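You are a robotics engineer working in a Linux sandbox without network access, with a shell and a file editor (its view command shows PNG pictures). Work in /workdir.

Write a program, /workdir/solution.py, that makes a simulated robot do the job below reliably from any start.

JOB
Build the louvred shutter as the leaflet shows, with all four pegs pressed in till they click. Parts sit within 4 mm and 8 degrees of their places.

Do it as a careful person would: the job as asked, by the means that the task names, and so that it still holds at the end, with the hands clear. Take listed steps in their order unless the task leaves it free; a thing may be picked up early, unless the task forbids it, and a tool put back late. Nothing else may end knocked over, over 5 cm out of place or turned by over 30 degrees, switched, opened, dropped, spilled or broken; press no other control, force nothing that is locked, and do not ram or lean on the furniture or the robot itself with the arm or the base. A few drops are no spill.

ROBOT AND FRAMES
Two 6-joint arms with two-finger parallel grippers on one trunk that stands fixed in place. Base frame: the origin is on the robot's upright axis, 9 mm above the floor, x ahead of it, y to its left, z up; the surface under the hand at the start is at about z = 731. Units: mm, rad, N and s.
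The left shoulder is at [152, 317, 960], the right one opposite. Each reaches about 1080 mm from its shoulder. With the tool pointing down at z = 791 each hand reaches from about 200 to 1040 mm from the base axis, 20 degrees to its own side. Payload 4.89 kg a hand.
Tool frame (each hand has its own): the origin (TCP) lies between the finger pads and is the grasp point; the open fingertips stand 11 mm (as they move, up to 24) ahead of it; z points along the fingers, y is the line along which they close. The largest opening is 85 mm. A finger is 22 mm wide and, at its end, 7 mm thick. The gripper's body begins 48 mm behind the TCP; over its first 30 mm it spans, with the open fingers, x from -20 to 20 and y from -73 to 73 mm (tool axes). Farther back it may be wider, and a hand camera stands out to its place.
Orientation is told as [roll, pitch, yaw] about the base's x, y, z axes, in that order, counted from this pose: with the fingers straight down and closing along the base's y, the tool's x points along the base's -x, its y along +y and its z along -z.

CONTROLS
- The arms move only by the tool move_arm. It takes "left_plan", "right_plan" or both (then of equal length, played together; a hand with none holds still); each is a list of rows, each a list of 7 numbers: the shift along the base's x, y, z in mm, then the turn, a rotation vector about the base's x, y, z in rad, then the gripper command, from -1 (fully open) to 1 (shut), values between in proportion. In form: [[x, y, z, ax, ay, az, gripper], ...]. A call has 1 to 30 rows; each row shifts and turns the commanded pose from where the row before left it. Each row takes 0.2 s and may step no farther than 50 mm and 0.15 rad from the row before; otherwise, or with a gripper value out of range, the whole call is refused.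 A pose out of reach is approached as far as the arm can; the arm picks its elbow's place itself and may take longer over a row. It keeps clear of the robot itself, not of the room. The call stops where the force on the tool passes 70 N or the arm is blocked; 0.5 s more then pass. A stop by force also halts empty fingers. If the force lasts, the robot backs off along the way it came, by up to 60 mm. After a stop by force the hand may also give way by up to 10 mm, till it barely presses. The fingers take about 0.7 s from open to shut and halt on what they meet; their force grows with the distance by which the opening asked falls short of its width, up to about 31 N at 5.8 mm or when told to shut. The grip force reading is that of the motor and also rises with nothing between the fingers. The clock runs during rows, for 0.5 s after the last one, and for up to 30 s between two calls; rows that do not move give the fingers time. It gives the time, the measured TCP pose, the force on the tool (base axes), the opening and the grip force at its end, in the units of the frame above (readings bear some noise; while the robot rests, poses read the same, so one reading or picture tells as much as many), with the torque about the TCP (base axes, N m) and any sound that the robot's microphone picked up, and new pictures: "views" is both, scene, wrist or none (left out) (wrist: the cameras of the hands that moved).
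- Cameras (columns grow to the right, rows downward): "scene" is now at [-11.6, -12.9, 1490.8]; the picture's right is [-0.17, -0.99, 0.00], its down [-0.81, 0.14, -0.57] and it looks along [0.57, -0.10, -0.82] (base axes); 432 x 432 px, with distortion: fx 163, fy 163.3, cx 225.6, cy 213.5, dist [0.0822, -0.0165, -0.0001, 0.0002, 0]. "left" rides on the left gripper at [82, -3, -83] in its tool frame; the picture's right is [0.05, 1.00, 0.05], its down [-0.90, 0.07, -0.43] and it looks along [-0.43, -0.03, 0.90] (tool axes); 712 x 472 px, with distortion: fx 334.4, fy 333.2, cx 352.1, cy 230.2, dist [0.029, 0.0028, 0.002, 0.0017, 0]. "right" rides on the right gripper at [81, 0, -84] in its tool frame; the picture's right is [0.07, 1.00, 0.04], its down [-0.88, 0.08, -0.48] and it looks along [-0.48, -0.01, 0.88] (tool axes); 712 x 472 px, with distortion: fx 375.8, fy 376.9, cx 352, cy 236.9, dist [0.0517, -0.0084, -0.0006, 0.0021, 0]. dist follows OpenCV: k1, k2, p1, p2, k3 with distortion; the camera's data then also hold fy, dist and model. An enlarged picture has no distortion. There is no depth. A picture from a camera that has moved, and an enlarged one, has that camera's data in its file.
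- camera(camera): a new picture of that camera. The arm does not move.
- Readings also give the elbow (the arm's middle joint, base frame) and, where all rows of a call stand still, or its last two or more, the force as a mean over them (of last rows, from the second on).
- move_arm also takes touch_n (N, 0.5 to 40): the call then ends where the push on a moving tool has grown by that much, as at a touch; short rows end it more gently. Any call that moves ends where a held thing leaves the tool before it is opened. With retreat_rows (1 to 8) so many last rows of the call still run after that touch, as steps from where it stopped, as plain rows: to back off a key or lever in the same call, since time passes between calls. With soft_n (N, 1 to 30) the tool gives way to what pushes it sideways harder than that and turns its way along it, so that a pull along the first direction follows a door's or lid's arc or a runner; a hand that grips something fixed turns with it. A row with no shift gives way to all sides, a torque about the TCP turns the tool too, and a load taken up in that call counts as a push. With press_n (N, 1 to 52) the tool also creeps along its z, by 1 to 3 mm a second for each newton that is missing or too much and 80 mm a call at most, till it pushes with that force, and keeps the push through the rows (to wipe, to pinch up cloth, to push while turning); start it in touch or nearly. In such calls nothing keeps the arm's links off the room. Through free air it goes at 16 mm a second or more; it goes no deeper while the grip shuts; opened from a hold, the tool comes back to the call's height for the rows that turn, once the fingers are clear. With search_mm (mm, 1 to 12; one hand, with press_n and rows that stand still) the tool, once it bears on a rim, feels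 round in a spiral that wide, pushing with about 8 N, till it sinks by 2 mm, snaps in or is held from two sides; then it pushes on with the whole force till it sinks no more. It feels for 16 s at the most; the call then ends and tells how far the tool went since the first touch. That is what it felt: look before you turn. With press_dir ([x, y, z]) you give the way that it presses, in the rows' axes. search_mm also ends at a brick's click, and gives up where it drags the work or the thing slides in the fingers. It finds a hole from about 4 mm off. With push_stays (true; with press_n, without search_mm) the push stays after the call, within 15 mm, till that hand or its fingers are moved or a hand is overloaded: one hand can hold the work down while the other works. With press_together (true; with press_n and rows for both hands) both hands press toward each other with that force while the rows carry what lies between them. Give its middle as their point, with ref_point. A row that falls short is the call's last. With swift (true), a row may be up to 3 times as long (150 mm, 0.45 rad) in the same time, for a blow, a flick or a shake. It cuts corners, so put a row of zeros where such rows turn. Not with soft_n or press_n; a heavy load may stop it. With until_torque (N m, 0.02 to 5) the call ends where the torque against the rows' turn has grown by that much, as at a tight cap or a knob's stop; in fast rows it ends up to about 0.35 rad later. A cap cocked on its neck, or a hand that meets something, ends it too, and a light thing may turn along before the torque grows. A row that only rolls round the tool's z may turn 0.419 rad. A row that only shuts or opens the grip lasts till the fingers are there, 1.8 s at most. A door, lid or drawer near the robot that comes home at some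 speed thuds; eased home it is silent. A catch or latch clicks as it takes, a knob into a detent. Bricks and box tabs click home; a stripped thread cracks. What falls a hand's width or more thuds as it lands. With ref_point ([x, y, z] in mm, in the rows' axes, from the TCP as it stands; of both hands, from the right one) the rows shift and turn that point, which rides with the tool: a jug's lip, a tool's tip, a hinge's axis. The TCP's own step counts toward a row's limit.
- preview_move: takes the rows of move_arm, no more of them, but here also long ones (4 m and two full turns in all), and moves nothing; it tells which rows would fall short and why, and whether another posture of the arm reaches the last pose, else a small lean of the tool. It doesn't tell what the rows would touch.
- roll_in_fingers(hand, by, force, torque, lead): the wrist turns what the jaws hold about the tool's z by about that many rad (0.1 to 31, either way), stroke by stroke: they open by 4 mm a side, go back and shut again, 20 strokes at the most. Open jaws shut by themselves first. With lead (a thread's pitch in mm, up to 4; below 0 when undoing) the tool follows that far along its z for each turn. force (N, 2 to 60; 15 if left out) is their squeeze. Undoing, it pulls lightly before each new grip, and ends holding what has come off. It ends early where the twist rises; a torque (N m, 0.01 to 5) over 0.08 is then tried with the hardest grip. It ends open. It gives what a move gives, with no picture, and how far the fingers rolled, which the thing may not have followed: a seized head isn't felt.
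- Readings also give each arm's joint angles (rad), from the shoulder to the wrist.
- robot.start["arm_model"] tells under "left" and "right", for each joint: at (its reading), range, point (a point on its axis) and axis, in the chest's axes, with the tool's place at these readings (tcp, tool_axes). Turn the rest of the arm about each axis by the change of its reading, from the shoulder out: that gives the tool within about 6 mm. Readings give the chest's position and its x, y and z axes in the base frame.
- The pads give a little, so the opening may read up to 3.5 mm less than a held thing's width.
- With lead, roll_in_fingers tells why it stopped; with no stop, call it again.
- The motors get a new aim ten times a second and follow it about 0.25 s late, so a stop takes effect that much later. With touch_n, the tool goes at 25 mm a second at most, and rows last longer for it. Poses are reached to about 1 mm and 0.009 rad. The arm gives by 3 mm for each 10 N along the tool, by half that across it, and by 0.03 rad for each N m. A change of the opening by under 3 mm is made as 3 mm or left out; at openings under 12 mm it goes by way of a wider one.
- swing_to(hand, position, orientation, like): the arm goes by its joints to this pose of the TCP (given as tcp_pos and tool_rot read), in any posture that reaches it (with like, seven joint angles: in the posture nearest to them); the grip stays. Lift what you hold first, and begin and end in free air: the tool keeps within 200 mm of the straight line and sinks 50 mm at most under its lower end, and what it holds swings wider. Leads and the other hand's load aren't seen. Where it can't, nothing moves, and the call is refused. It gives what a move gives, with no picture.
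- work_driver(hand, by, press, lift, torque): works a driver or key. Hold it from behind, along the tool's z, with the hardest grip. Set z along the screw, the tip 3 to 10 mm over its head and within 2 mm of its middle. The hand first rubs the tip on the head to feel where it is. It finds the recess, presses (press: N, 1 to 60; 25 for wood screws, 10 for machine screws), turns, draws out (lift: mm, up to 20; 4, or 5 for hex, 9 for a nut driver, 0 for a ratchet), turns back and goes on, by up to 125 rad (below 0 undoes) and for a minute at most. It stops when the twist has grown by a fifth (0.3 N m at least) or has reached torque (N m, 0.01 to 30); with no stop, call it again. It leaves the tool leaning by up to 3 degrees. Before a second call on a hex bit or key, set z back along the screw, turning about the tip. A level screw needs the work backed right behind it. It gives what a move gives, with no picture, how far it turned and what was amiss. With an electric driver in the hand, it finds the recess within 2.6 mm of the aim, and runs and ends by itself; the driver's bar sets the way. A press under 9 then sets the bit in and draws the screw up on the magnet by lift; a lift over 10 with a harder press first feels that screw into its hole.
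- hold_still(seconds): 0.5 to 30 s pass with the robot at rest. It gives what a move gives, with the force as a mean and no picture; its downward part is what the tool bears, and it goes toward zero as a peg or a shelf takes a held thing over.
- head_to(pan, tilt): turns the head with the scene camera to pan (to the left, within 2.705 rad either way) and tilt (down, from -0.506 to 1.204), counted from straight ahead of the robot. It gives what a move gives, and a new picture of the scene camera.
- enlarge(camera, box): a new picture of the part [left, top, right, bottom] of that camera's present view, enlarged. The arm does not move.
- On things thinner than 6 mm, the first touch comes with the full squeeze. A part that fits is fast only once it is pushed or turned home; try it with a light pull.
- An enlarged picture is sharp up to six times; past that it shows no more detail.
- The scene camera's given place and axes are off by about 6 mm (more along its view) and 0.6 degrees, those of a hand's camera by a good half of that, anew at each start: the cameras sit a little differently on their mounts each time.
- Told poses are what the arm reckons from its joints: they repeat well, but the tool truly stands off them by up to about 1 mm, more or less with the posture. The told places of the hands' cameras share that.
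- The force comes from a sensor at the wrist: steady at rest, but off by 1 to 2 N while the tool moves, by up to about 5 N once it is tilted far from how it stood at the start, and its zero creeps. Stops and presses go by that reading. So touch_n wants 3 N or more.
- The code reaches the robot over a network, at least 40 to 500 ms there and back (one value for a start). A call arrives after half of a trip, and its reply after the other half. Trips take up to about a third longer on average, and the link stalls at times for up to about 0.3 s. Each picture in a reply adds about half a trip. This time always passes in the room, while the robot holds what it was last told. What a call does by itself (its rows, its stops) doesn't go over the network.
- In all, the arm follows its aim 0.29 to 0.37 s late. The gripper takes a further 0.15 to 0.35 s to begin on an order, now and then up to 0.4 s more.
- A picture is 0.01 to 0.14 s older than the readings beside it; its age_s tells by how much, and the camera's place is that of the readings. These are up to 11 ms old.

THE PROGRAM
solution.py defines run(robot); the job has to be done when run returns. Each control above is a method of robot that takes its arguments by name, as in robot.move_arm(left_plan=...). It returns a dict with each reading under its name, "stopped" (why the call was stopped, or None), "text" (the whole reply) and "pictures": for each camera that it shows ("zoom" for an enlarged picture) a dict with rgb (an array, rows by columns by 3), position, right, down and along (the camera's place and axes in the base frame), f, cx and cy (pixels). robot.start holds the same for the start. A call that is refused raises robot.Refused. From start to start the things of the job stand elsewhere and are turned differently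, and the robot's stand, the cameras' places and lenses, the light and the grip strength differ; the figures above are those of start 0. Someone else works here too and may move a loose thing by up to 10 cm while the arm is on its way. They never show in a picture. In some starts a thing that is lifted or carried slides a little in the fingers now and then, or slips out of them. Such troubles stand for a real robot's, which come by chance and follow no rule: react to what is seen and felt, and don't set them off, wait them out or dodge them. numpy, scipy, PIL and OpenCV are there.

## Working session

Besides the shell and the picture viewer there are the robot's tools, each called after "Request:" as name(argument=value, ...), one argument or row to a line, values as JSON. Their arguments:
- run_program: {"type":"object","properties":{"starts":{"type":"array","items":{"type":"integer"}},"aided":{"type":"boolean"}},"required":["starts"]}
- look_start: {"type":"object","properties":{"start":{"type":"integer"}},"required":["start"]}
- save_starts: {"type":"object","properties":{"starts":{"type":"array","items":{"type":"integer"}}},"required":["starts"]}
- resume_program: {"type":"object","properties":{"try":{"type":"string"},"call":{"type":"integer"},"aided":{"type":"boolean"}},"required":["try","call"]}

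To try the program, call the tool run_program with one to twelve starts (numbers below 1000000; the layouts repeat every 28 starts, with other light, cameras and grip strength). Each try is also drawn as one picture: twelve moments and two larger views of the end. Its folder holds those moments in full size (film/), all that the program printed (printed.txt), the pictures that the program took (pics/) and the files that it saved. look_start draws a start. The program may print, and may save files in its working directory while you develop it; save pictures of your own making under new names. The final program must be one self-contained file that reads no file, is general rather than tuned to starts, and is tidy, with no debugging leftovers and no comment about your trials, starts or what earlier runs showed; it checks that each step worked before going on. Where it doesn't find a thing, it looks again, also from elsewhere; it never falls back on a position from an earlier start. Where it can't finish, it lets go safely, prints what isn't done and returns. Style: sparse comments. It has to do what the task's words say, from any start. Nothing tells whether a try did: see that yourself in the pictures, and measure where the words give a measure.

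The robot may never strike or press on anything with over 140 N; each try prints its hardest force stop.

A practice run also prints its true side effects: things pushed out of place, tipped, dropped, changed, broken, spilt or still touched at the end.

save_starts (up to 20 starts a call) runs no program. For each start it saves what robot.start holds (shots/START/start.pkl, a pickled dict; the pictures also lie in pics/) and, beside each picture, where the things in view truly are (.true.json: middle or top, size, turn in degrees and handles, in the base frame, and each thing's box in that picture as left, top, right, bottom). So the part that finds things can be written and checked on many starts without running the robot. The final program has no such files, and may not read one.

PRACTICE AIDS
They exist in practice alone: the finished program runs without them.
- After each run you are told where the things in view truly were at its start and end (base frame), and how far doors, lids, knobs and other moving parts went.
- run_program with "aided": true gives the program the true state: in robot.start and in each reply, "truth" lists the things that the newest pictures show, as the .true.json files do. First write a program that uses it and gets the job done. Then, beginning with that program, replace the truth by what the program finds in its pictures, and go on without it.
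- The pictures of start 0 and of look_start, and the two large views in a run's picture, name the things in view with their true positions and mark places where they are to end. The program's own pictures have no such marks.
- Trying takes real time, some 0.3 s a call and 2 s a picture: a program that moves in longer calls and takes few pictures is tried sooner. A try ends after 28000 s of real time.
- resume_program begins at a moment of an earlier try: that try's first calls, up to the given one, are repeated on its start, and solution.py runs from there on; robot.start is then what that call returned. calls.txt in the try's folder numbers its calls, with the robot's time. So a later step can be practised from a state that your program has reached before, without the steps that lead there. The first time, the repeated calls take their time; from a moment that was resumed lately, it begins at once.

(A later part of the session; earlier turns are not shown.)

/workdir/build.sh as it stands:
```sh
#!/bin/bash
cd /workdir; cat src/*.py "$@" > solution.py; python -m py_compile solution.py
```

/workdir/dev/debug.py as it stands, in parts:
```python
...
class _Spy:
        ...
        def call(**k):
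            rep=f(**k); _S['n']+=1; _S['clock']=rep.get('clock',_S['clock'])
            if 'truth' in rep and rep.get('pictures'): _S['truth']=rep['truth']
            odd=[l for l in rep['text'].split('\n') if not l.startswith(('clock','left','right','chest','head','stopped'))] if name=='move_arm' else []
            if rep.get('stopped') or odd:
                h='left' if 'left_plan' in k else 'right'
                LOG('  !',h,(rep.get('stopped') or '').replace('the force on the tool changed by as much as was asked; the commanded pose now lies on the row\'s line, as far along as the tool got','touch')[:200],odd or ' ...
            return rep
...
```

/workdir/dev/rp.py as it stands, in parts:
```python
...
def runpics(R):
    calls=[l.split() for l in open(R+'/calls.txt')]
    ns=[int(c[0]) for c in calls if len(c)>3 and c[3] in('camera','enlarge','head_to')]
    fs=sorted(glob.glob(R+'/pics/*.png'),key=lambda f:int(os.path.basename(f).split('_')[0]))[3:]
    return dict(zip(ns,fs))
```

Request:
run_program(
  starts=[2016,2017,2018,2019,2020,2021,2022,2023,2024,2025,2026,2027],
  aided=false,
)

```text
start 2016: the program ran to its end; ended at 803 s after 416 calls; force stops 0; side effects: none; picture: runs/028_start2016/film.png
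truly, at the start (base frame, mm): white shutter frame middle [745.0, -117.0, 754.0], turned -104.0 degrees; teal slat middle [861.0, 320.0, 761.0], turned 83.0 degrees; teal slat middle [856.0, 285.0, 761.0], turned 83.0 degrees; teal slat middle [852.0, 249.0, 761.0], turned 83.0 degrees; teal slat middle [847.0, 213.0, 761.0], turned 83.0 degrees; teal slat middle [842.0, 177.0, 761.0], turned 83.0 degrees; teal slat middle [838.0, 142.0, 761.0], turned 83.0 degrees; teal slat middle [833.0, 106.0, 761.0], turned 83.0 degrees; teal slat middle [829.0, 70.0, 761.0], turned 83.0 degrees; white cover strip middle [720.0, -363.0, 755.0], turned 162.0 degrees; white cover strip middle [726.0, -441.0, 755.0], turned 168.0 degrees; wooden peg middle [882.0, -545.0, 739.0], turned -158.0 degrees; wooden peg middle [664.0, -493.0, 762.0], turned -67.0 degrees; wooden peg middle [721.0, -513.0, 762.0], turned 133.0 degrees; wooden peg middle [537.0, -420.0, 739.0], turned 125.0 degrees; peg board middle [710.0, -451.0, 749.0], turned -109.0 degrees
truly, at the end (base frame, mm): white shutter frame middle [744.0, -119.0, 754.0], turned -104.0 degrees; teal slat middle [740.0, -132.0, 753.0], turned 76.0 degrees; teal slat middle [762.0, -45.0, 753.0], turned 76.0 degrees; teal slat middle [769.0, -16.0, 753.0], turned 76.0 degrees; teal slat middle [755.0, -74.0, 753.0], turned 76.0 degrees; teal slat middle [747.0, -103.0, 753.0], turned 76.0 degrees; teal slat middle [718.0, -220.0, 753.0], turned 76.0 degrees; teal slat middle [725.0, -191.0, 753.0], turned 76.0 degrees; teal slat middle [733.0, -162.0, 753.0], turned 76.0 degrees; white cover strip middle [837.0, -142.0, 779.0], turned -104.0 degrees; white cover strip middle [651.0, -96.0, 779.0], turned -104.0 degrees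; wooden peg middle [627.0, -193.0, 780.0], turned -90.0 degrees; wooden peg middle [675.0, 1.0, 780.0], turned -20.0 degrees; wooden peg middle [813.0, -239.0, 780.0], turned 150.0 degrees; folded red t-shirt middle [879.0, 600.0, 762.0], turned -100.0 degrees; folded red t-shirt middle [888.0, 590.0, 741.0], turned -103.0 degrees

start 2017: the program ran to its end; ended at 840 s after 433 calls; force stops 0; side effects: none; picture: runs/028_start2017/film.png
truly, at the start (base frame, mm): white shutter frame middle [887.0, 226.0, 754.0], turned -79.0 degrees; teal slat middle [715.0, 670.0, 761.0], turned 121.0 degrees; teal slat middle [734.0, 639.0, 761.0], turned 121.0 degrees; teal slat middle [752.0, 609.0, 761.0], turned 121.0 degrees; teal slat middle [771.0, 578.0, 761.0], turned 121.0 degrees; teal slat middle [789.0, 547.0, 761.0], turned 121.0 degrees; teal slat middle [808.0, 516.0, 761.0], turned 121.0 degrees; teal slat middle [826.0, 485.0, 761.0], turned 121.0 degrees; teal slat middle [844.0, 454.0, 761.0], turned 121.0 degrees; white cover strip middle [910.0, -16.0, 755.0], turned -168.0 degrees; white cover strip middle [914.0, -89.0, 755.0], turned -175.0 degrees; wooden peg middle [968.0, -214.0, 739.0], turned -99.0 degrees; wooden peg middle [901.0, -178.0, 762.0], turned -23.0 degrees; wooden peg middle [963.0, -148.0, 762.0], turned -58.0 degrees; wooden peg middle [740.0, -11.0, 739.0], turned -119.0 degrees; slat board middle [780.0, 562.0, 743.0], turned -59.0 degrees
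truly, at the end (base frame, mm): white shutter frame middle [887.0, 226.0, 754.0], turned -79.0 degrees; teal slat middle [877.0, 271.0, 753.0], turned 101.0 degrees; teal slat middle [866.0, 330.0, 753.0], turned 101.0 degrees; teal slat middle [883.0, 241.0, 753.0], turned 101.0 degrees; teal slat middle [872.0, 300.0, 753.0], turned 101.0 degrees; teal slat middle [890.0, 212.0, 753.0], turned 101.0 degrees; teal slat middle [907.0, 124.0, 753.0], turned 101.0 degrees; teal slat middle [901.0, 153.0, 753.0], turned 101.0 degrees; teal slat middle [896.0, 183.0, 753.0], turned 101.0 degrees; white cover strip middle [792.0, 207.0, 779.0], turned 102.0 degrees; white cover strip middle [981.0, 245.0, 779.0], turned 101.0 degrees; wooden peg middle [1000.0, 147.0, 780.0], turned -105.0 degrees; wooden peg middle [812.0, 109.0, 780.0], turned -12.0 degrees; wooden peg middle [773.0, 305.0, 780.0], turned -32.0 degrees; wooden peg middle [961.0, 343.0, 780.0], turned 176.0 degrees; folded red t-shirt middle [659.0, 940.0, 762.0], turned -76.0 degrees

start 2018: the program ran to its end; ended at 1119 s after 510 calls; force stops 0; side effects: none; picture: runs/028_start2018/film.png
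truly, at the start (base frame, mm): white shutter frame middle [844.0, -66.0, 772.0], turned -99.0 degrees; teal slat middle [694.0, -328.0, 779.0], turned 166.0 degrees; teal slat middle [729.0, -337.0, 779.0], turned 166.0 degrees; teal slat middle [764.0, -346.0, 779.0], turned 166.0 degrees; teal slat middle [799.0, -355.0, 779.0], turned 166.0 degrees; teal slat middle [834.0, -364.0, 779.0], turned 166.0 degrees; teal slat middle [868.0, -373.0, 779.0], turned 166.0 degrees; teal slat middle [903.0, -382.0, 779.0], turned 166.0 degrees; teal slat middle [938.0, -391.0, 779.0], turned 166.0 degrees; white cover strip middle [1001.0, 226.0, 773.0], turned 72.0 degrees; white cover strip middle [930.0, 269.0, 773.0], turned 74.0 degrees; wooden peg middle [837.0, 319.0, 767.0], turned 153.0 degrees; wooden peg middle [878.0, 316.0, 781.0], turned 144.0 degrees; wooden peg middle [861.0, 259.0, 781.0], turned 30.0 degrees; wooden peg middle [765.0, -447.0, 767.0], turned -142.0 degrees; slat board middle [816.0, -360.0, 761.0], turned -14.0 degrees
truly, at the end (base frame, mm): white shutter frame middle [845.0, -65.0, 772.0], turned -98.0 degrees; teal slat middle [846.0, -49.0, 772.0], turned -98.0 degrees; teal slat middle [830.0, -168.0, 772.0], turned 82.0 degrees; teal slat middle [852.0, -20.0, 772.0], turned -98.0 degrees; teal slat middle [843.0, -79.0, 772.0], turned -98.0 degrees; teal slat middle [834.0, -139.0, 772.0], turned 82.0 degrees; teal slat middle [855.0, 10.0, 772.0], turned -98.0 degrees; teal slat middle [839.0, -109.0, 772.0], turned -98.0 degrees; teal slat middle [860.0, 40.0, 772.0], turned 82.0 degrees; white cover strip middle [940.0, -79.0, 797.0], turned 82.0 degrees; white cover strip middle [750.0, -51.0, 797.0], turned -98.0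 degrees; wooden peg middle [764.0, 48.0, 799.0], turned 58.0 degrees; wooden peg middle [954.0, 20.0, 799.0], turned 120.0 degrees; wooden peg middle [735.0, -150.0, 799.0], turned 6.0 degrees; wooden peg middle [925.0, -178.0, 799.0], turned -75.0 degrees; folded red t-shirt middle [911.0, 701.0, 781.0], turned -95.0 degrees

start 2019: the program ran to its end; ended at 1213 s after 603 calls; force stops 1, the hardest at 70 N; side effects: none; picture: runs/028_start2019/film.png
truly, at the start (base frame, mm): white shutter frame middle [734.0, 147.0, 753.0], turned -79.0 degrees; teal slat middle [686.0, -151.0, 760.0], turned -176.0 degrees; teal slat middle [721.0, -149.0, 760.0], turned -176.0 degrees; teal slat middle [757.0, -146.0, 760.0], turned -176.0 degrees; teal slat middle [793.0, -144.0, 760.0], turned -176.0 degrees; teal slat middle [829.0, -142.0, 760.0], turned -176.0 degrees; teal slat middle [865.0, -140.0, 760.0], turned -176.0 degrees; teal slat middle [901.0, -137.0, 760.0], turned -176.0 degrees; teal slat middle [937.0, -135.0, 760.0], turned -176.0 degrees; white cover strip middle [777.0, 487.0, 754.0], turned 84.0 degrees; white cover strip middle [706.0, 478.0, 754.0], turned 81.0 degrees; wooden peg middle [652.0, 531.0, 761.0], turned 174.0 degrees; wooden peg middle [646.0, 471.0, 761.0], turned -82.0 degrees; peg board middle [704.0, 495.0, 748.0], turned 174.0 degrees
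truly, at the end (base frame, mm): white shutter frame middle [733.0, 148.0, 753.0], turned -79.0 degrees; teal slat middle [724.0, 193.0, 752.0], turned -79.0 degrees; teal slat middle [731.0, 164.0, 752.0], turned -79.0 degrees; teal slat middle [746.0, 75.0, 752.0], turned 101.0 degrees; teal slat middle [753.0, 46.0, 752.0], turned 101.0 degrees; teal slat middle [736.0, 134.0, 752.0], turned -79.0 degrees; teal slat middle [742.0, 105.0, 752.0], turned 101.0 degrees; teal slat middle [719.0, 222.0, 752.0], turned 101.0 degrees; teal slat middle [713.0, 252.0, 752.0], turned 101.0 degrees; white cover strip middle [638.0, 129.0, 778.0], turned -79.0 degrees; white cover strip middle [827.0, 166.0, 778.0], turned 101.0 degrees; wooden peg middle [658.0, 32.0, 779.0], turned 35.0 degrees; wooden peg middle [620.0, 228.0, 779.0], turned 50.0 degrees; wooden peg middle [808.0, 264.0, 780.0], turned -160.0 degrees; wooden peg middle [846.0, 68.0, 779.0], turned 22.0 degrees; folded red t-shirt middle [605.0, 893.0, 761.0], turned -80.0 degrees

start 2020: the program ran to its end; ended at 808 s after 423 calls; force stops 0; side effects: none; picture: runs/028_start2020/film.png
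truly, at the start (base frame, mm): white shutter frame middle [764.0, -314.0, 771.0], turned -109.0 degrees; teal slat middle [863.0, 145.0, 778.0], turned 72.0 degrees; teal slat middle [852.0, 111.0, 778.0], turned 72.0 degrees; teal slat middle [841.0, 77.0, 778.0], turned 72.0 degrees; teal slat middle [830.0, 42.0, 778.0], turned 72.0 degrees; teal slat middle [819.0, 8.0, 778.0], turned 72.0 degrees; teal slat middle [808.0, -26.0, 778.0], turned 72.0 degrees; teal slat middle [797.0, -61.0, 778.0], turned 72.0 degrees; teal slat middle [787.0, -95.0, 778.0], turned 72.0 degrees; white cover strip middle [700.0, -524.0, 772.0], turned -26.0 degrees; white cover strip middle [652.0, -589.0, 772.0], turned 162.0 degrees; wooden peg middle [566.0, -370.0, 756.0], turned 154.0 degrees; wooden peg middle [609.0, -646.0, 779.0], turned 59.0 degrees; wooden peg middle [670.0, -653.0, 779.0], turned 80.0 degrees; wooden peg middle [560.0, -420.0, 756.0], turned -108.0 degrees; peg board middle [667.0, -591.0, 766.0], turned -116.0 degrees
truly, at the end (base frame, mm): white shutter frame middle [765.0, -314.0, 771.0], turned -109.0 degrees; teal slat middle [731.0, -413.0, 770.0], turned -109.0 degrees; teal slat middle [799.0, -214.0, 770.0], turned 71.0 degrees; teal slat middle [770.0, -299.0, 770.0], turned 71.0 degrees; teal slat middle [759.0, -328.0, 770.0], turned 71.0 degrees; teal slat middle [740.0, -384.0, 770.0], turned 71.0 degrees; teal slat middle [779.0, -271.0, 770.0], turned 71.0 degrees; teal slat middle [790.0, -243.0, 770.0], turned -109.0 degrees; teal slat middle [750.0, -356.0, 770.0], turned 71.0 degrees; white cover strip middle [856.0, -346.0, 796.0], turned 71.0 degrees; white cover strip middle [674.0, -283.0, 796.0], turned 71.0 degrees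; wooden peg middle [823.0, -440.0, 797.0], turned -7.0 degrees; folded red t-shirt middle [893.0, 443.0, 779.0], turned -103.0 degrees; folded red t-shirt middle [902.0, 433.0, 758.0], turned -106.0 degrees; peg board middle [667.0, -591.0, 766.0], turned -116.0 degrees

start 2021: the program ran to its end; ended at 975 s after 476 calls; force stops 0; side effects: none; picture: runs/028_start2021/film.png
truly, at the start (base frame, mm): white shutter frame middle [794.0, -71.0, 755.0], turned -86.0 degrees; teal slat middle [781.0, 405.0, 762.0], turned 81.0 degrees; teal slat middle [775.0, 369.0, 762.0], turned 81.0 degrees; teal slat middle [769.0, 334.0, 762.0], turned 81.0 degrees; teal slat middle [763.0, 298.0, 762.0], turned 81.0 degrees; teal slat middle [758.0, 263.0, 762.0], turned 81.0 degrees; teal slat middle [752.0, 227.0, 762.0], turned 81.0 degrees; teal slat middle [746.0, 192.0, 762.0], turned 81.0 degrees; teal slat middle [740.0, 156.0, 762.0], turned 81.0 degrees; white cover strip middle [709.0, -273.0, 756.0], turned 166.0 degrees; white cover strip middle [750.0, -363.0, 756.0], turned 179.0 degrees; wooden peg middle [631.0, -438.0, 750.0], turned -56.0 degrees; wooden peg middle [732.0, -410.0, 763.0], turned -72.0 degrees; wooden peg middle [792.0, -407.0, 763.0], turned 126.0 degrees; wooden peg middle [800.0, -481.0, 740.0], turned 121.0 degrees; slat board middle [761.0, 280.0, 744.0], turned -99.0 degrees
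truly, at the end (base frame, mm): white shutter frame middle [797.0, -71.0, 755.0], turned -86.0 degrees; teal slat middle [795.0, -55.0, 754.0], turned -86.0 degrees; teal slat middle [792.0, 5.0, 754.0], turned 94.0 degrees; teal slat middle [789.0, 35.0, 754.0], turned 94.0 degrees; teal slat middle [797.0, -85.0, 754.0], turned 94.0 degrees; teal slat middle [793.0, -25.0, 754.0], turned 94.0 degrees; teal slat middle [804.0, -175.0, 754.0], turned 94.0 degrees; teal slat middle [799.0, -115.0, 754.0], turned 94.0 degrees; teal slat middle [802.0, -145.0, 754.0], turned -86.0 degrees; white cover strip middle [700.0, -78.0, 780.0], turned 94.0 degrees; white cover strip middle [892.0, -64.0, 780.0], turned -86.0 degrees; wooden peg middle [900.0, -164.0, 781.0], turned 175.0 degrees; wooden peg middle [694.0, 22.0, 781.0], turned 161.0 degrees; wooden peg middle [885.0, 36.0, 781.0], turned -146.0 degrees; folded red t-shirt middle [741.0, 688.0, 763.0], turned -89.0 degrees; folded red t-shirt middle [751.0, 680.0, 742.0], turned -92.0 degrees

start 2022: the program ran to its end; ended at 851 s after 435 calls; force stops 0; side effects: none; picture: runs/028_start2022/film.png
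truly, at the start (base frame, mm): white shutter frame middle [807.0, -14.0, 756.0], turned -72.0 degrees; teal slat middle [725.0, 445.0, 763.0], turned 109.0 degrees; teal slat middle [736.0, 411.0, 763.0], turned 109.0 degrees; teal slat middle [748.0, 377.0, 763.0], turned 109.0 degrees; teal slat middle [760.0, 343.0, 763.0], turned 109.0 degrees; teal slat middle [771.0, 309.0, 763.0], turned 109.0 degrees; teal slat middle [783.0, 275.0, 763.0], turned 109.0 degrees; teal slat middle [795.0, 241.0, 763.0], turned 109.0 degrees; teal slat middle [806.0, 207.0, 763.0], turned 109.0 degrees; white cover strip middle [851.0, -261.0, 757.0], turned -157.0 degrees; white cover strip middle [864.0, -324.0, 757.0], turned -159.0 degrees; wooden peg middle [761.0, -429.0, 745.0], turned -165.0 degrees; wooden peg middle [941.0, -393.0, 764.0], turned 1.0 degrees; wooden peg middle [999.0, -27.0, 741.0], turned -139.0 degrees; folded red t-shirt middle [664.0, 720.0, 765.0], turned -79.0 degrees; peg board middle [889.0, -330.0, 751.0], turned -71.0 degrees
truly, at the end (base frame, mm): white shutter frame middle [807.0, -13.0, 756.0], turned -72.0 degrees; teal slat middle [783.0, 59.0, 756.0], turned 108.0 degrees; teal slat middle [775.0, 88.0, 756.0], turned 108.0 degrees; teal slat middle [793.0, 31.0, 756.0], turned 108.0 degrees; teal slat middle [803.0, 2.0, 756.0], turned 108.0 degrees; teal slat middle [839.0, -112.0, 756.0], turned 108.0 degrees; teal slat middle [812.0, -26.0, 756.0], turned 108.0 degrees; teal slat middle [829.0, -84.0, 756.0], turned 108.0 degrees; teal slat middle [821.0, -55.0, 756.0], turned 108.0 degrees; white cover strip middle [898.0, 17.0, 781.0], turned -72.0 degrees; white cover strip middle [716.0, -43.0, 781.0], turned -72.0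 degrees; wooden peg middle [929.0, -78.0, 783.0], turned -159.0 degrees; wooden peg middle [685.0, 53.0, 783.0], turned 48.0 degrees; wooden peg middle [868.0, 112.0, 783.0], turned -146.0 degrees; folded red t-shirt middle [664.0, 720.0, 765.0], turned -79.0 degrees; folded red t-shirt middle [676.0, 714.0, 743.0], turned -81.0 degrees

start 2023: the program ran to its end; ended at 861 s after 443 calls; force stops 0; side effects: none; picture: runs/028_start2023/film.png
truly, at the start (base frame, mm): white shutter frame middle [830.0, -34.0, 762.0], turned -169.0 degrees; teal slat middle [742.0, 445.0, 769.0], turned 100.0 degrees; teal slat middle [748.0, 409.0, 769.0], turned 100.0 degrees; teal slat middle [755.0, 374.0, 769.0], turned 100.0 degrees; teal slat middle [761.0, 338.0, 769.0], turned 100.0 degrees; teal slat middle [768.0, 303.0, 769.0], turned 100.0 degrees; teal slat middle [764.0, 265.0, 769.0], turned 100.0 degrees; teal slat middle [781.0, 232.0, 769.0], turned 100.0 degrees; teal slat middle [787.0, 197.0, 769.0], turned 100.0 degrees; white cover strip middle [874.0, -245.0, 763.0], turned -159.0 degrees; white cover strip middle [890.0, -327.0, 763.0], turned 17.0 degrees; wooden peg middle [907.0, -386.0, 771.0], turned -10.0 degrees; wooden peg middle [961.0, -362.0, 771.0], turned -49.0 degrees; wooden peg middle [739.0, -227.0, 747.0], turned -87.0 degrees; slat board middle [765.0, 321.0, 751.0], turned -80.0 degrees; pink wrapped soap middle [860.0, 623.0, 749.0], turned -90.0 degrees
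truly, at the end (base frame, mm): white shutter frame middle [831.0, -34.0, 762.0], turned -169.0 degrees; teal slat middle [846.0, -31.0, 762.0], turned 11.0 degrees; teal slat middle [935.0, -15.0, 762.0], turned 11.0 degrees; teal slat middle [875.0, -25.0, 762.0], turned 11.0 degrees; teal slat middle [817.0, -37.0, 762.0], turned 11.0 degrees; teal slat middle [728.0, -54.0, 762.0], turned 11.0 degrees; teal slat middle [758.0, -48.0, 762.0], turned 11.0 degrees; teal slat middle [905.0, -20.0, 762.0], turned 11.0 degrees; teal slat middle [787.0, -41.0, 762.0], turned 11.0 degrees; white cover strip middle [849.0, -128.0, 787.0], turned -169.0 degrees; white cover strip middle [813.0, 61.0, 787.0], turned 11.0 degrees; wooden peg middle [911.0, 79.0, 789.0], turned 121.0 degrees; wooden peg middle [750.0, -147.0, 789.0], turned -24.0 degrees; folded red t-shirt middle [627.0, 697.0, 771.0], turned -75.0 degrees; folded red t-shirt middle [639.0, 692.0, 749.0], turned -78.0 degrees; pink wrapped soap middle [860.0, 623.0, 749.0], turned -90.0 degrees

start 2024: the program ran to its end; ended at 869 s after 451 calls; force stops 0; side effects: none; picture: runs/028_start2024/film.png
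truly, at the start (base frame, mm): white shutter frame middle [765.0, -219.0, 764.0], turned -92.0 degrees; teal slat middle [847.0, 248.0, 771.0], turned 86.0 degrees; teal slat middle [844.0, 212.0, 771.0], turned 86.0 degrees; teal slat middle [842.0, 176.0, 771.0], turned 86.0 degrees; teal slat middle [839.0, 140.0, 771.0], turned 86.0 degrees; teal slat middle [837.0, 104.0, 771.0], turned 86.0 degrees; teal slat middle [835.0, 68.0, 771.0], turned 86.0 degrees; teal slat middle [832.0, 32.0, 771.0], turned 86.0 degrees; teal slat middle [830.0, -4.0, 771.0], turned 86.0 degrees; white cover strip middle [761.0, -447.0, 765.0], turned -11.0 degrees; white cover strip middle [722.0, -518.0, 765.0], turned 177.0 degrees; wooden peg middle [545.0, -568.0, 749.0], turned -5.0 degrees; wooden peg middle [703.0, -601.0, 772.0], turned -116.0 degrees; wooden peg middle [748.0, -567.0, 773.0], turned -63.0 degrees; folded red t-shirt middle [849.0, 533.0, 772.0], turned -97.0 degrees; peg board middle [743.0, -530.0, 759.0], turned -96.0 degrees
truly, at the end (base frame, mm): white shutter frame middle [765.0, -220.0, 764.0], turned -92.0 degrees; teal slat middle [769.0, -114.0, 764.0], turned 88.0 degrees; teal slat middle [761.0, -324.0, 764.0], turned 88.0 degrees; teal slat middle [768.0, -144.0, 764.0], turned 88.0 degrees; teal slat middle [764.0, -234.0, 764.0], turned 88.0 degrees; teal slat middle [766.0, -204.0, 764.0], turned 88.0 degrees; teal slat middle [767.0, -174.0, 764.0], turned 88.0 degrees; teal slat middle [763.0, -264.0, 764.0], turned 88.0 degrees; teal slat middle [762.0, -294.0, 764.0], turned -92.0 degrees; white cover strip middle [669.0, -217.0, 789.0], turned 88.0 degrees; white cover strip middle [861.0, -223.0, 789.0], turned -92.0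 degrees; wooden peg middle [857.0, -323.0, 791.0], turned -91.0 degrees; folded red t-shirt middle [849.0, 533.0, 772.0], turned -97.0 degrees; folded red t-shirt middle [858.0, 524.0, 751.0], turned -99.0 degrees; peg board middle [743.0, -530.0, 759.0], turned -96.0 degrees

start 2025: the program ran to its end; ended at 910 s after 419 calls; force stops 0; side effects: none; picture: runs/028_start2025/film.png
truly, at the start (base frame, mm): white shutter frame middle [829.0, -103.0, 772.0], turned -104.0 degrees; teal slat middle [909.0, 362.0, 779.0], turned 71.0 degrees; teal slat middle [897.0, 328.0, 779.0], turned 71.0 degrees; teal slat middle [885.0, 294.0, 779.0], turned 71.0 degrees; teal slat middle [873.0, 260.0, 779.0], turned 71.0 degrees; teal slat middle [861.0, 226.0, 779.0], turned 71.0 degrees; teal slat middle [850.0, 192.0, 779.0], turned 71.0 degrees; teal slat middle [838.0, 158.0, 779.0], turned 71.0 degrees; teal slat middle [826.0, 124.0, 779.0], turned 71.0 degrees; white cover strip middle [777.0, -307.0, 773.0], turned 165.0 degrees; white cover strip middle [751.0, -375.0, 773.0], turned 164.0 degrees; wooden peg middle [744.0, -515.0, 757.0], turned 119.0 degrees; wooden peg middle [721.0, -459.0, 778.0], turned 22.0 degrees; wooden peg middle [601.0, -393.0, 757.0], turned 55.0 degrees; peg board middle [763.0, -387.0, 767.0], turned -101.0 degrees
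truly, at the end (base frame, mm): white shutter frame middle [828.0, -103.0, 772.0], turned -104.0 degrees; teal slat middle [823.0, -116.0, 771.0], turned 76.0 degrees; teal slat middle [817.0, -146.0, 771.0], turned 76.0 degrees; teal slat middle [846.0, -29.0, 771.0], turned 76.0 degrees; teal slat middle [832.0, -88.0, 771.0], turned 76.0 degrees; teal slat middle [838.0, -58.0, 771.0], turned 76.0 degrees; teal slat middle [853.0, 0.0, 771.0], turned 76.0 degrees; teal slat middle [804.0, -204.0, 771.0], turned -104.0 degrees; teal slat middle [810.0, -175.0, 771.0], turned 76.0 degrees; white cover strip middle [734.0, -80.0, 797.0], turned -104.0 degrees; white cover strip middle [921.0, -125.0, 797.0], turned -104.0 degrees; wooden peg middle [945.0, -29.0, 798.0], turned -152.0 degrees; wooden peg middle [897.0, -223.0, 798.0], turned -36.0 degrees; wooden peg middle [758.0, 17.0, 798.0], turned -54.0 degrees; wooden peg middle [711.0, -177.0, 798.0], turned -90.0 degrees; folded red t-shirt middle [918.0, 651.0, 780.0], turned -100.0 degrees

start 2026: the program ran to its end; ended at 954 s after 451 calls; force stops 0; side effects: none; picture: runs/028_start2026/film.png
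truly, at the start (base frame, mm): white shutter frame middle [812.0, -49.0, 764.0], turned -84.0 degrees; teal slat middle [823.0, 414.0, 771.0], turned 90.0 degrees; teal slat middle [823.0, 378.0, 771.0], turned 90.0 degrees; teal slat middle [824.0, 342.0, 771.0], turned 90.0 degrees; teal slat middle [824.0, 306.0, 771.0], turned 90.0 degrees; teal slat middle [824.0, 270.0, 771.0], turned 90.0 degrees; teal slat middle [825.0, 234.0, 771.0], turned 90.0 degrees; teal slat middle [825.0, 198.0, 771.0], turned 90.0 degrees; teal slat middle [825.0, 162.0, 771.0], turned 90.0 degrees; white cover strip middle [855.0, -277.0, 765.0], turned 6.0 degrees; white cover strip middle [855.0, -347.0, 765.0], turned -176.0 degrees; wooden peg middle [835.0, -471.0, 749.0], turned 159.0 degrees; wooden peg middle [838.0, -409.0, 773.0], turned -23.0 degrees; wooden peg middle [898.0, -402.0, 773.0], turned -2.0 degrees; wooden peg middle [992.0, -489.0, 749.0], turned -163.0 degrees; slat board middle [824.0, 288.0, 753.0], turned -90.0 degrees
truly, at the end (base frame, mm): white shutter frame middle [812.0, -49.0, 764.0], turned -84.0 degrees; teal slat middle [813.0, -63.0, 764.0], turned 96.0 degrees; teal slat middle [804.0, 26.0, 764.0], turned 96.0 degrees; teal slat middle [801.0, 56.0, 764.0], turned 96.0 degrees; teal slat middle [806.0, -4.0, 764.0], turned 96.0 degrees; teal slat middle [810.0, -34.0, 764.0], turned 96.0 degrees; teal slat middle [822.0, -153.0, 764.0], turned 96.0 degrees; teal slat middle [819.0, -123.0, 764.0], turned 96.0 degrees; teal slat middle [816.0, -93.0, 764.0], turned 96.0 degrees; white cover strip middle [717.0, -59.0, 789.0], turned 96.0 degrees; white cover strip middle [908.0, -39.0, 789.0], turned -84.0 degrees; wooden peg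 middle [918.0, -138.0, 791.0], turned -144.0 degrees; wooden peg middle [897.0, 60.0, 791.0], turned -4.0 degrees; wooden peg middle [706.0, 40.0, 791.0], turned 19.0 degrees; folded red t-shirt middle [751.0, 689.0, 773.0], turned -85.0 degrees; folded red t-shirt middle [762.0, 682.0, 751.0], turned -88.0 degrees

start 2027: the program ran to its end; ended at 813 s after 422 calls; force stops 0; side effects: none; picture: runs/028_start2027/film.png
truly, at the start (base frame, mm): white shutter frame middle [741.0, 91.0, 762.0], turned 94.0 degrees; teal slat middle [655.0, 554.0, 769.0], turned 117.0 degrees; teal slat middle [671.0, 522.0, 769.0], turned 117.0 degrees; teal slat middle [688.0, 490.0, 769.0], turned 117.0 degrees; teal slat middle [704.0, 458.0, 769.0], turned 117.0 degrees; teal slat middle [721.0, 426.0, 769.0], turned 117.0 degrees; teal slat middle [737.0, 394.0, 769.0], turned 117.0 degrees; teal slat middle [754.0, 362.0, 769.0], turned 117.0 degrees; teal slat middle [770.0, 329.0, 769.0], turned 117.0 degrees; white cover strip middle [831.0, -111.0, 763.0], turned -168.0 degrees; white cover strip middle [840.0, -191.0, 763.0], turned 6.0 degrees; wooden peg middle [726.0, -341.0, 747.0], turned -174.0 degrees; wooden peg middle [874.0, -252.0, 771.0], turned -92.0 degrees; wooden peg middle [995.0, -228.0, 751.0], turned -12.0 degrees; slat board middle [713.0, 442.0, 751.0], turned -63.0 degrees; peg board middle [840.0, -199.0, 757.0], turned -86.0 degrees
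truly, at the end (base frame, mm): white shutter frame middle [741.0, 87.0, 762.0], turned 94.0 degrees; teal slat middle [744.0, 41.0, 762.0], turned -86.0 degrees; teal slat middle [734.0, 191.0, 762.0], turned 94.0 degrees; teal slat middle [741.0, 71.0, 762.0], turned 94.0 degrees; teal slat middle [748.0, -19.0, 762.0], turned -86.0 degrees; teal slat middle [736.0, 161.0, 762.0], turned 94.0 degrees; teal slat middle [740.0, 101.0, 762.0], turned 94.0 degrees; teal slat middle [738.0, 131.0, 762.0], turned 94.0 degrees; teal slat middle [746.0, 11.0, 762.0], turned 94.0 degrees; white cover strip middle [837.0, 93.0, 787.0], turned 94.0 degrees; white cover strip middle [646.0, 80.0, 787.0], turned 94.0 degrees; wooden peg middle [843.0, -7.0, 789.0], turned -128.0 degrees; wooden peg middle [652.0, -19.0, 789.0], turned -91.0 degrees; wooden peg middle [639.0, 180.0, 789.0], turned -58.0 degrees; wooden peg middle [831.0, 193.0, 789.0], turned -103.0 degrees; folded red t-shirt middle [606.0, 828.0, 771.0], turned -79.0 degrees
```

```bash
cd /workdir; for r in runs/028_*; do echo "$r: printed=[$(cat $r/printed.txt | head -3)] snaps=$(grep -c snap $r/calls.txt)"; done; ls runs/028_start2019; head -5 runs/028_start2019/calls.txt | cut -c1-250; grep -n "limit\|left the tool" runs/028_*/calls.txt | cut -c1-300
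```

```text
runs/028_start2016: printed=[] snaps=0
runs/028_start2017: printed=[] snaps=0
runs/028_start2018: printed=[] snaps=0
runs/028_start2019: printed=[] snaps=0
runs/028_start2020: printed=[] snaps=0
runs/028_start2021: printed=[] snaps=0
runs/028_start2022: printed=[] snaps=0
runs/028_start2023: printed=[] snaps=0
runs/028_start2024: printed=[] snaps=0
runs/028_start2025: printed=[] snaps=0
runs/028_start2026: printed=[] snaps=0
runs/028_start2027: printed=[] snaps=0
calls.txt
film
film.png
pics
printed.txt
solution.py
1 1.1 s head_to
2 3.5 s move_arm
3 5.5 s move_arm
4 8.1 s move_arm
5 8.2 s enlarge
```

View /workdir/runs/028_start2019/film.png

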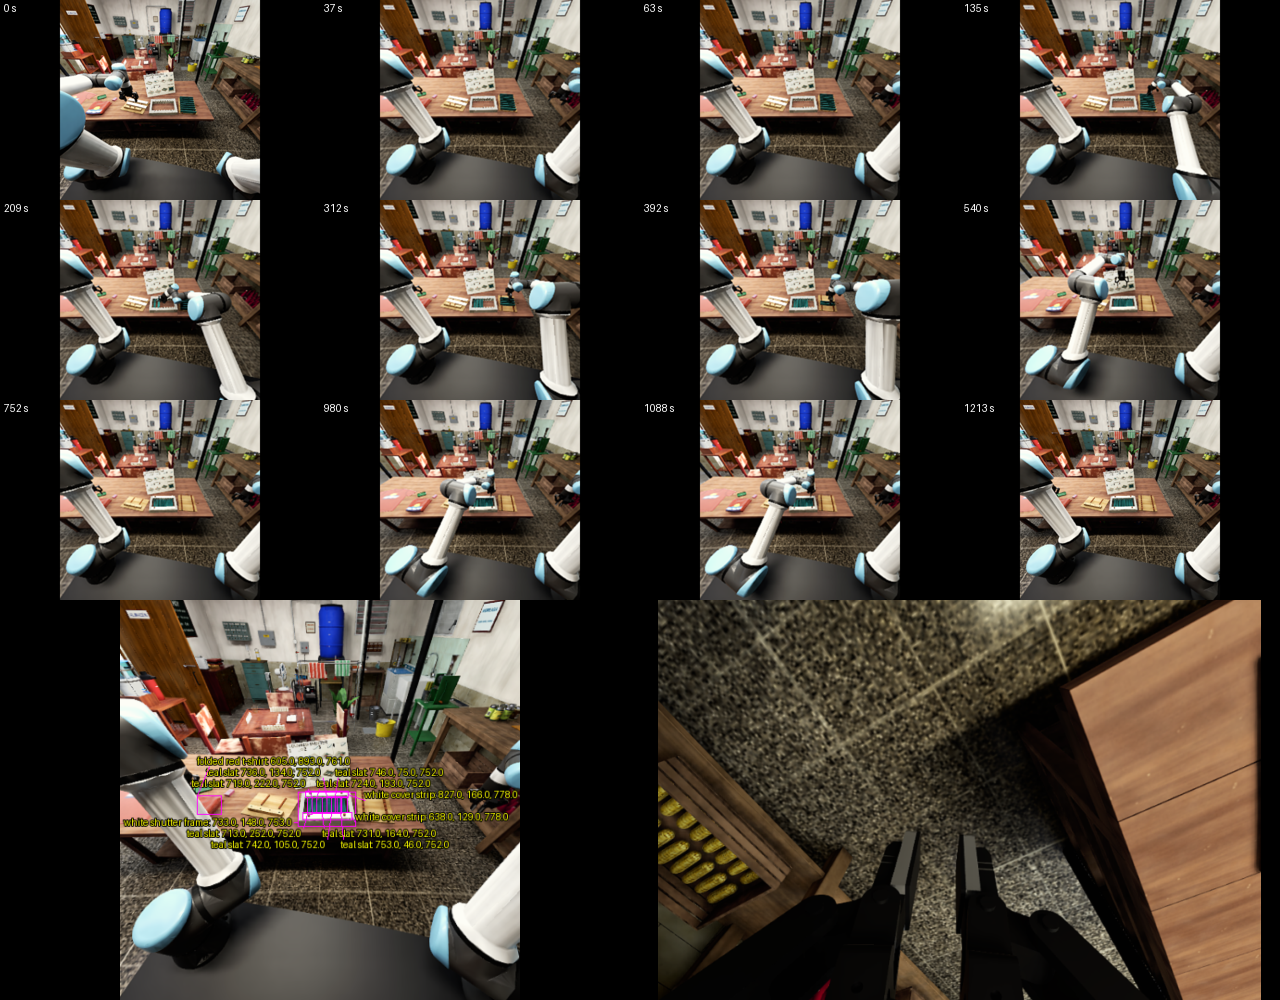

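```bash
cd /workdir && python - <<'E'
L=[l.split() for l in open('runs/028_start2019/calls.txt')]
out=[];t0=0
for l in L:
    n,t,name=int(l[0]),float(l[1]),l[3]
    if n>=255: out.append((f"\n[{n}@{t:.0f}]" if n%20==15 else '')+({'move_arm':f'{t-t0:.1f}','camera':'C','enlarge':'E'}.get(name,name))+('!'+' '.join(l[4:]) if len(l)>4 else ''))
    t0=t
print(' '.join(out))
E
ls runs/028_start2019/pics | tail -30 | tr '\n' ' '; ls runs/028_start2019/pics | wc -l
```

```text
[255@533]1.2 1.0 1.5 1.4 4.0 C 5.4 C 1.6 C 2.1 2.5 2.5 1.9 C 4.0 C 2.1 1.3 1.2 
[275@567]1.2 1.0 1.7 1.3 3.8 C 1.7 C 3.4 C 3.3 E 3.0 E 3.0 E 2.8 E 3.5 E 
[295@599]2.4 E 5.1 E E E E 8.6 E 3.4 E 2.9 E 3.4 E 15.4 2.8 E 2.5 E 
[315@646]2.1 2.6 1.6 1.9 E 6.3 E C E 1.4 1.4 1.8 1.6 1.3 3.2 C 2.5 E 2.0 2.6 
[335@681]3.7 1.8 1.6 2.4 C 11.4 E 1.6 E 2.1 2.6 1.7 2.0 E 4.7 E C E 1.5 1.3 
[355@718]1.4 2.0 1.3 2.2 C 2.9 E 1.9 2.5 3.8 1.8 1.5 2.2 C 10.9 4.5 E 1.6 E 2.1 
[375@763]2.6 1.8 1.5 2.0 4.2 5.5 C 1.7 C 2.5 E 2.6 C 3.4 C 4.1 3.8 E 2.7 E 
[395@802]2.9 E 4.2 E E E E 7.7 E 2.7 E 10.6 E 1.7 E 2.1 2.5 1.6 1.9 E 
[415@844]4.9 C 6.9 1.4 E 4.5 E 5.1 C E 1.2 1.4 1.2 2.0 1.3 5.6 C 2.7 E 5.0 
[435@886]2.3 3.7 1.8 1.6 5.6 C 7.1 E 1.6 E 2.1 2.6 1.6 1.9 8.6 5.8 E E 3.2 2.5 
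[455@938]1.8 1.4 1.9 E 4.5 4.8 E C E 1.4 1.4 1.5 1.3 1.4 2.6 C 3.1 E 2.0 2.3 
[475@972]3.8 3.7 3.8 1.7 1.6 2.6 C 2.2 C 3.3 E 2.1 2.4 3.8 3.7 3.8 1.8 1.5 2.6 C 
[495@1016]2.2 C 3.1 E 2.6 C 5.8 E 1.6 E 2.1 2.6 1.7 2.0 E 3.1 C 6.5 E C 
[515@1048]E 1.5 1.5 1.0 0.9 1.5 1.0 1.0 1.4 1.0 1.0 1.6 1.0 0.9 1.5 1.0 0.9 1.4 0.9 1.5 
[535@1072]1.6 1.4 3.6 C 2.5 E 5.9 2.3 3.8 3.8 3.7 1.9 1.1 1.6 2.6 C 1.7 C 2.7 E 
[555@1114]2.7 2.3 3.8 3.7 3.8 1.8 1.2 1.6 2.2 C 2.2 C 3.0 E 2.3 C 8.4 E 1.7 E 
[575@1155]2.1 2.6 1.7 2.0 E 3.3 C 6.9 6.7 E C E 1.4 1.4 1.0 1.2 2.0 1.4 4.2 C 
[595@1195]3.2 E 2.2 2.3 3.8 1.1 1.8 1.5 5.0
602_left.json 602_left.png 604_zoom.json 604_zoom.png 614_left.json 614_left.png 616_left.json 616_left.png 618_zoom.json 618_zoom.png 620_left.json 620_left.png 623_zoom.json 623_zoom.png 625_zoom.json 625_zoom.png 630_zoom.json 630_zoom.png 632_left.json 632_left.png 635_zoom.json 635_zoom.png 636_left.json 636_left.png 637_zoom.json 637_zoom.png 645_left.json 645_left.png 647_zoom.json 647_zoom.png 410
```

```bash
cd /workdir && cp solution.py final_v7.py && ./build.sh dev/debug.py
```

```text
(no output)
```

Request:
run_program(
  starts=[2019],
  aided=true,
)

```text
start 2019: the program ran to its end; ended at 931 s after 452 calls; force stops 0; side effects: none; picture: runs/029_start2019/film.png
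truly, at the start (base frame, mm): white shutter frame middle [734.0, 147.0, 753.0], turned -79.0 degrees; teal slat middle [686.0, -151.0, 760.0], turned -176.0 degrees; teal slat middle [721.0, -149.0, 760.0], turned -176.0 degrees; teal slat middle [757.0, -146.0, 760.0], turned -176.0 degrees; teal slat middle [793.0, -144.0, 760.0], turned -176.0 degrees; teal slat middle [829.0, -142.0, 760.0], turned -176.0 degrees; teal slat middle [865.0, -140.0, 760.0], turned -176.0 degrees; teal slat middle [901.0, -137.0, 760.0], turned -176.0 degrees; teal slat middle [937.0, -135.0, 760.0], turned -176.0 degrees; white cover strip middle [777.0, 487.0, 754.0], turned 84.0 degrees; white cover strip middle [706.0, 478.0, 754.0], turned 81.0 degrees; wooden peg middle [652.0, 531.0, 761.0], turned 174.0 degrees; wooden peg middle [646.0, 471.0, 761.0], turned -82.0 degrees; peg board middle [704.0, 495.0, 748.0], turned 174.0 degrees
truly, at the end (base frame, mm): white shutter frame middle [733.0, 147.0, 753.0], turned -79.0 degrees; teal slat middle [736.0, 133.0, 752.0], turned -79.0 degrees; teal slat middle [725.0, 192.0, 752.0], turned -79.0 degrees; teal slat middle [731.0, 163.0, 752.0], turned -79.0 degrees; teal slat middle [753.0, 45.0, 752.0], turned 101.0 degrees; teal slat middle [742.0, 104.0, 752.0], turned 101.0 degrees; teal slat middle [747.0, 74.0, 752.0], turned 101.0 degrees; teal slat middle [719.0, 222.0, 752.0], turned 101.0 degrees; teal slat middle [714.0, 251.0, 752.0], turned 101.0 degrees; white cover strip middle [639.0, 129.0, 778.0], turned -79.0 degrees; white cover strip middle [828.0, 166.0, 778.0], turned 101.0 degrees; wooden peg middle [658.0, 31.0, 779.0], turned -93.0 degrees; wooden peg middle [809.0, 264.0, 779.0], turned 46.0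 degrees; wooden peg middle [620.0, 228.0, 779.0], turned -176.0 degrees; wooden peg middle [847.0, 67.0, 779.0], turned -138.0 degrees; folded red t-shirt middle [605.0, 893.0, 761.0], turned -80.0 degrees
```

```bash
cd /workdir && cat > dev/cp.py <<'E'
# cp.py out.png run_start cols scale call...   : the program's own pictures by call number
import sys,glob,cv2,numpy as np
out,r,cols,sc=sys.argv[1],'runs/'+sys.argv[2].replace('_','_start'),int(sys.argv[3]),float(sys.argv[4])
calls=[int(l.split()[0]) for l in open(r+'/calls.txt') if l.split()[3] in('camera','enlarge','head_to')]
pics=sorted(glob.glob(r+'/pics/*.png'),key=lambda p:int(p.split('/')[-1].split('_')[0]))
pics=pics[len(pics)-len(calls):]
m=dict(zip(calls,pics)); T=[]
for c in map(int,sys.argv[5:]):
    im=cv2.resize(cv2.imread(m[c]),(int(712*sc),int(472*sc)),interpolation=cv2.INTER_AREA)
    cv2.putText(im,str(c),(4,16),0,0.55,(0,255,255),2); T.append(im)
while len(T)%cols: T.append(0*T[0])
cv2.imwrite(out,np.vstack([np.hstack(T[i:i+cols]) for i in range(0,len(T),cols)]))
E
python dev/cp.py v/a.png 028_2019 4 0.55 329 343 347 349 360 374 382 386 462 464 472 486 498 508 515 540 554 568 574 579 584 586 596
```

```text
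Traceback (most recent call last):
  File "/workdir/dev/cp.py", line 9, in <module>
    im=cv2.resize(cv2.imread(m[c]),(int(712*sc),int(472*sc)),interpolation=cv2.INTER_AREA)
                             ~^^^
KeyError: 329
```

View /workdir/v/a.png

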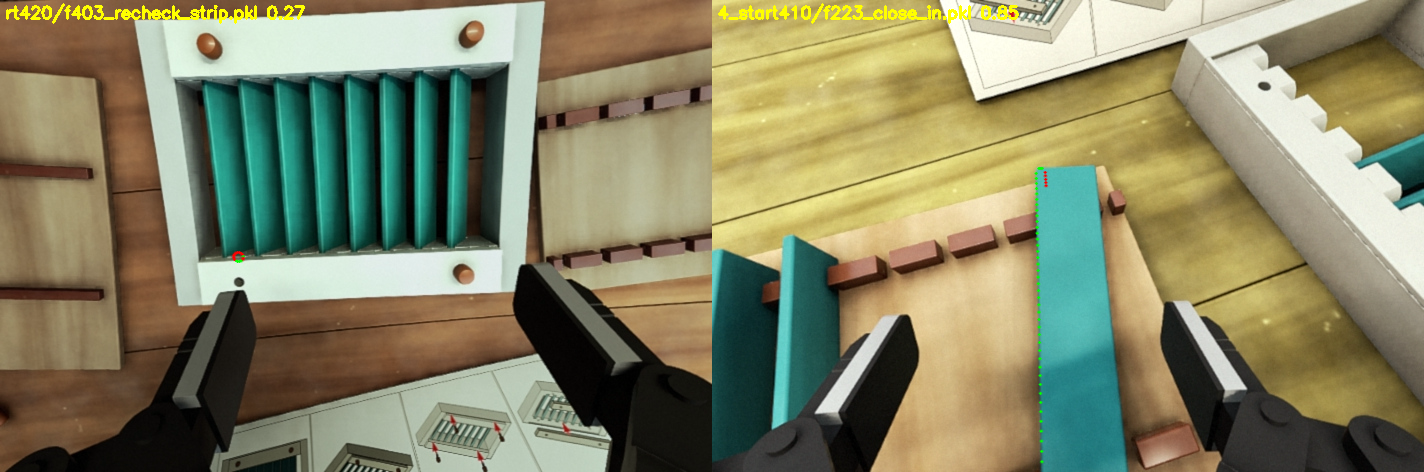

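```bash
cd /workdir && sed -i 's/^for c in map(int,sys.argv\[5:\]):/for c in [min(m,key=lambda k:abs(k-int(a)-0.1)) for a in sys.argv[5:]]:/' dev/cp.py && awk '$1>=458 && $4!="move_arm"{printf "%s%s ",$1,substr($4,1,1)}' runs/028_start2019/calls.txt; python dev/cp.py v/a.png 028_2019 4 0.55 462 463 464 472 481 485 496 498 507 509 514 515 538 540 552 554 566 568 587 596
```

```text
458e 461e 462c 463e 470c 472e 481c 483c 485e 494c 496c 498e 500c 502e 504e 509e 511c 513e 514c 515e 538c 540e 550c 552c 554e 564c 566c 568e 570c 572e 574e 579e 581c 584e 585c 586e 594c 596e 
```

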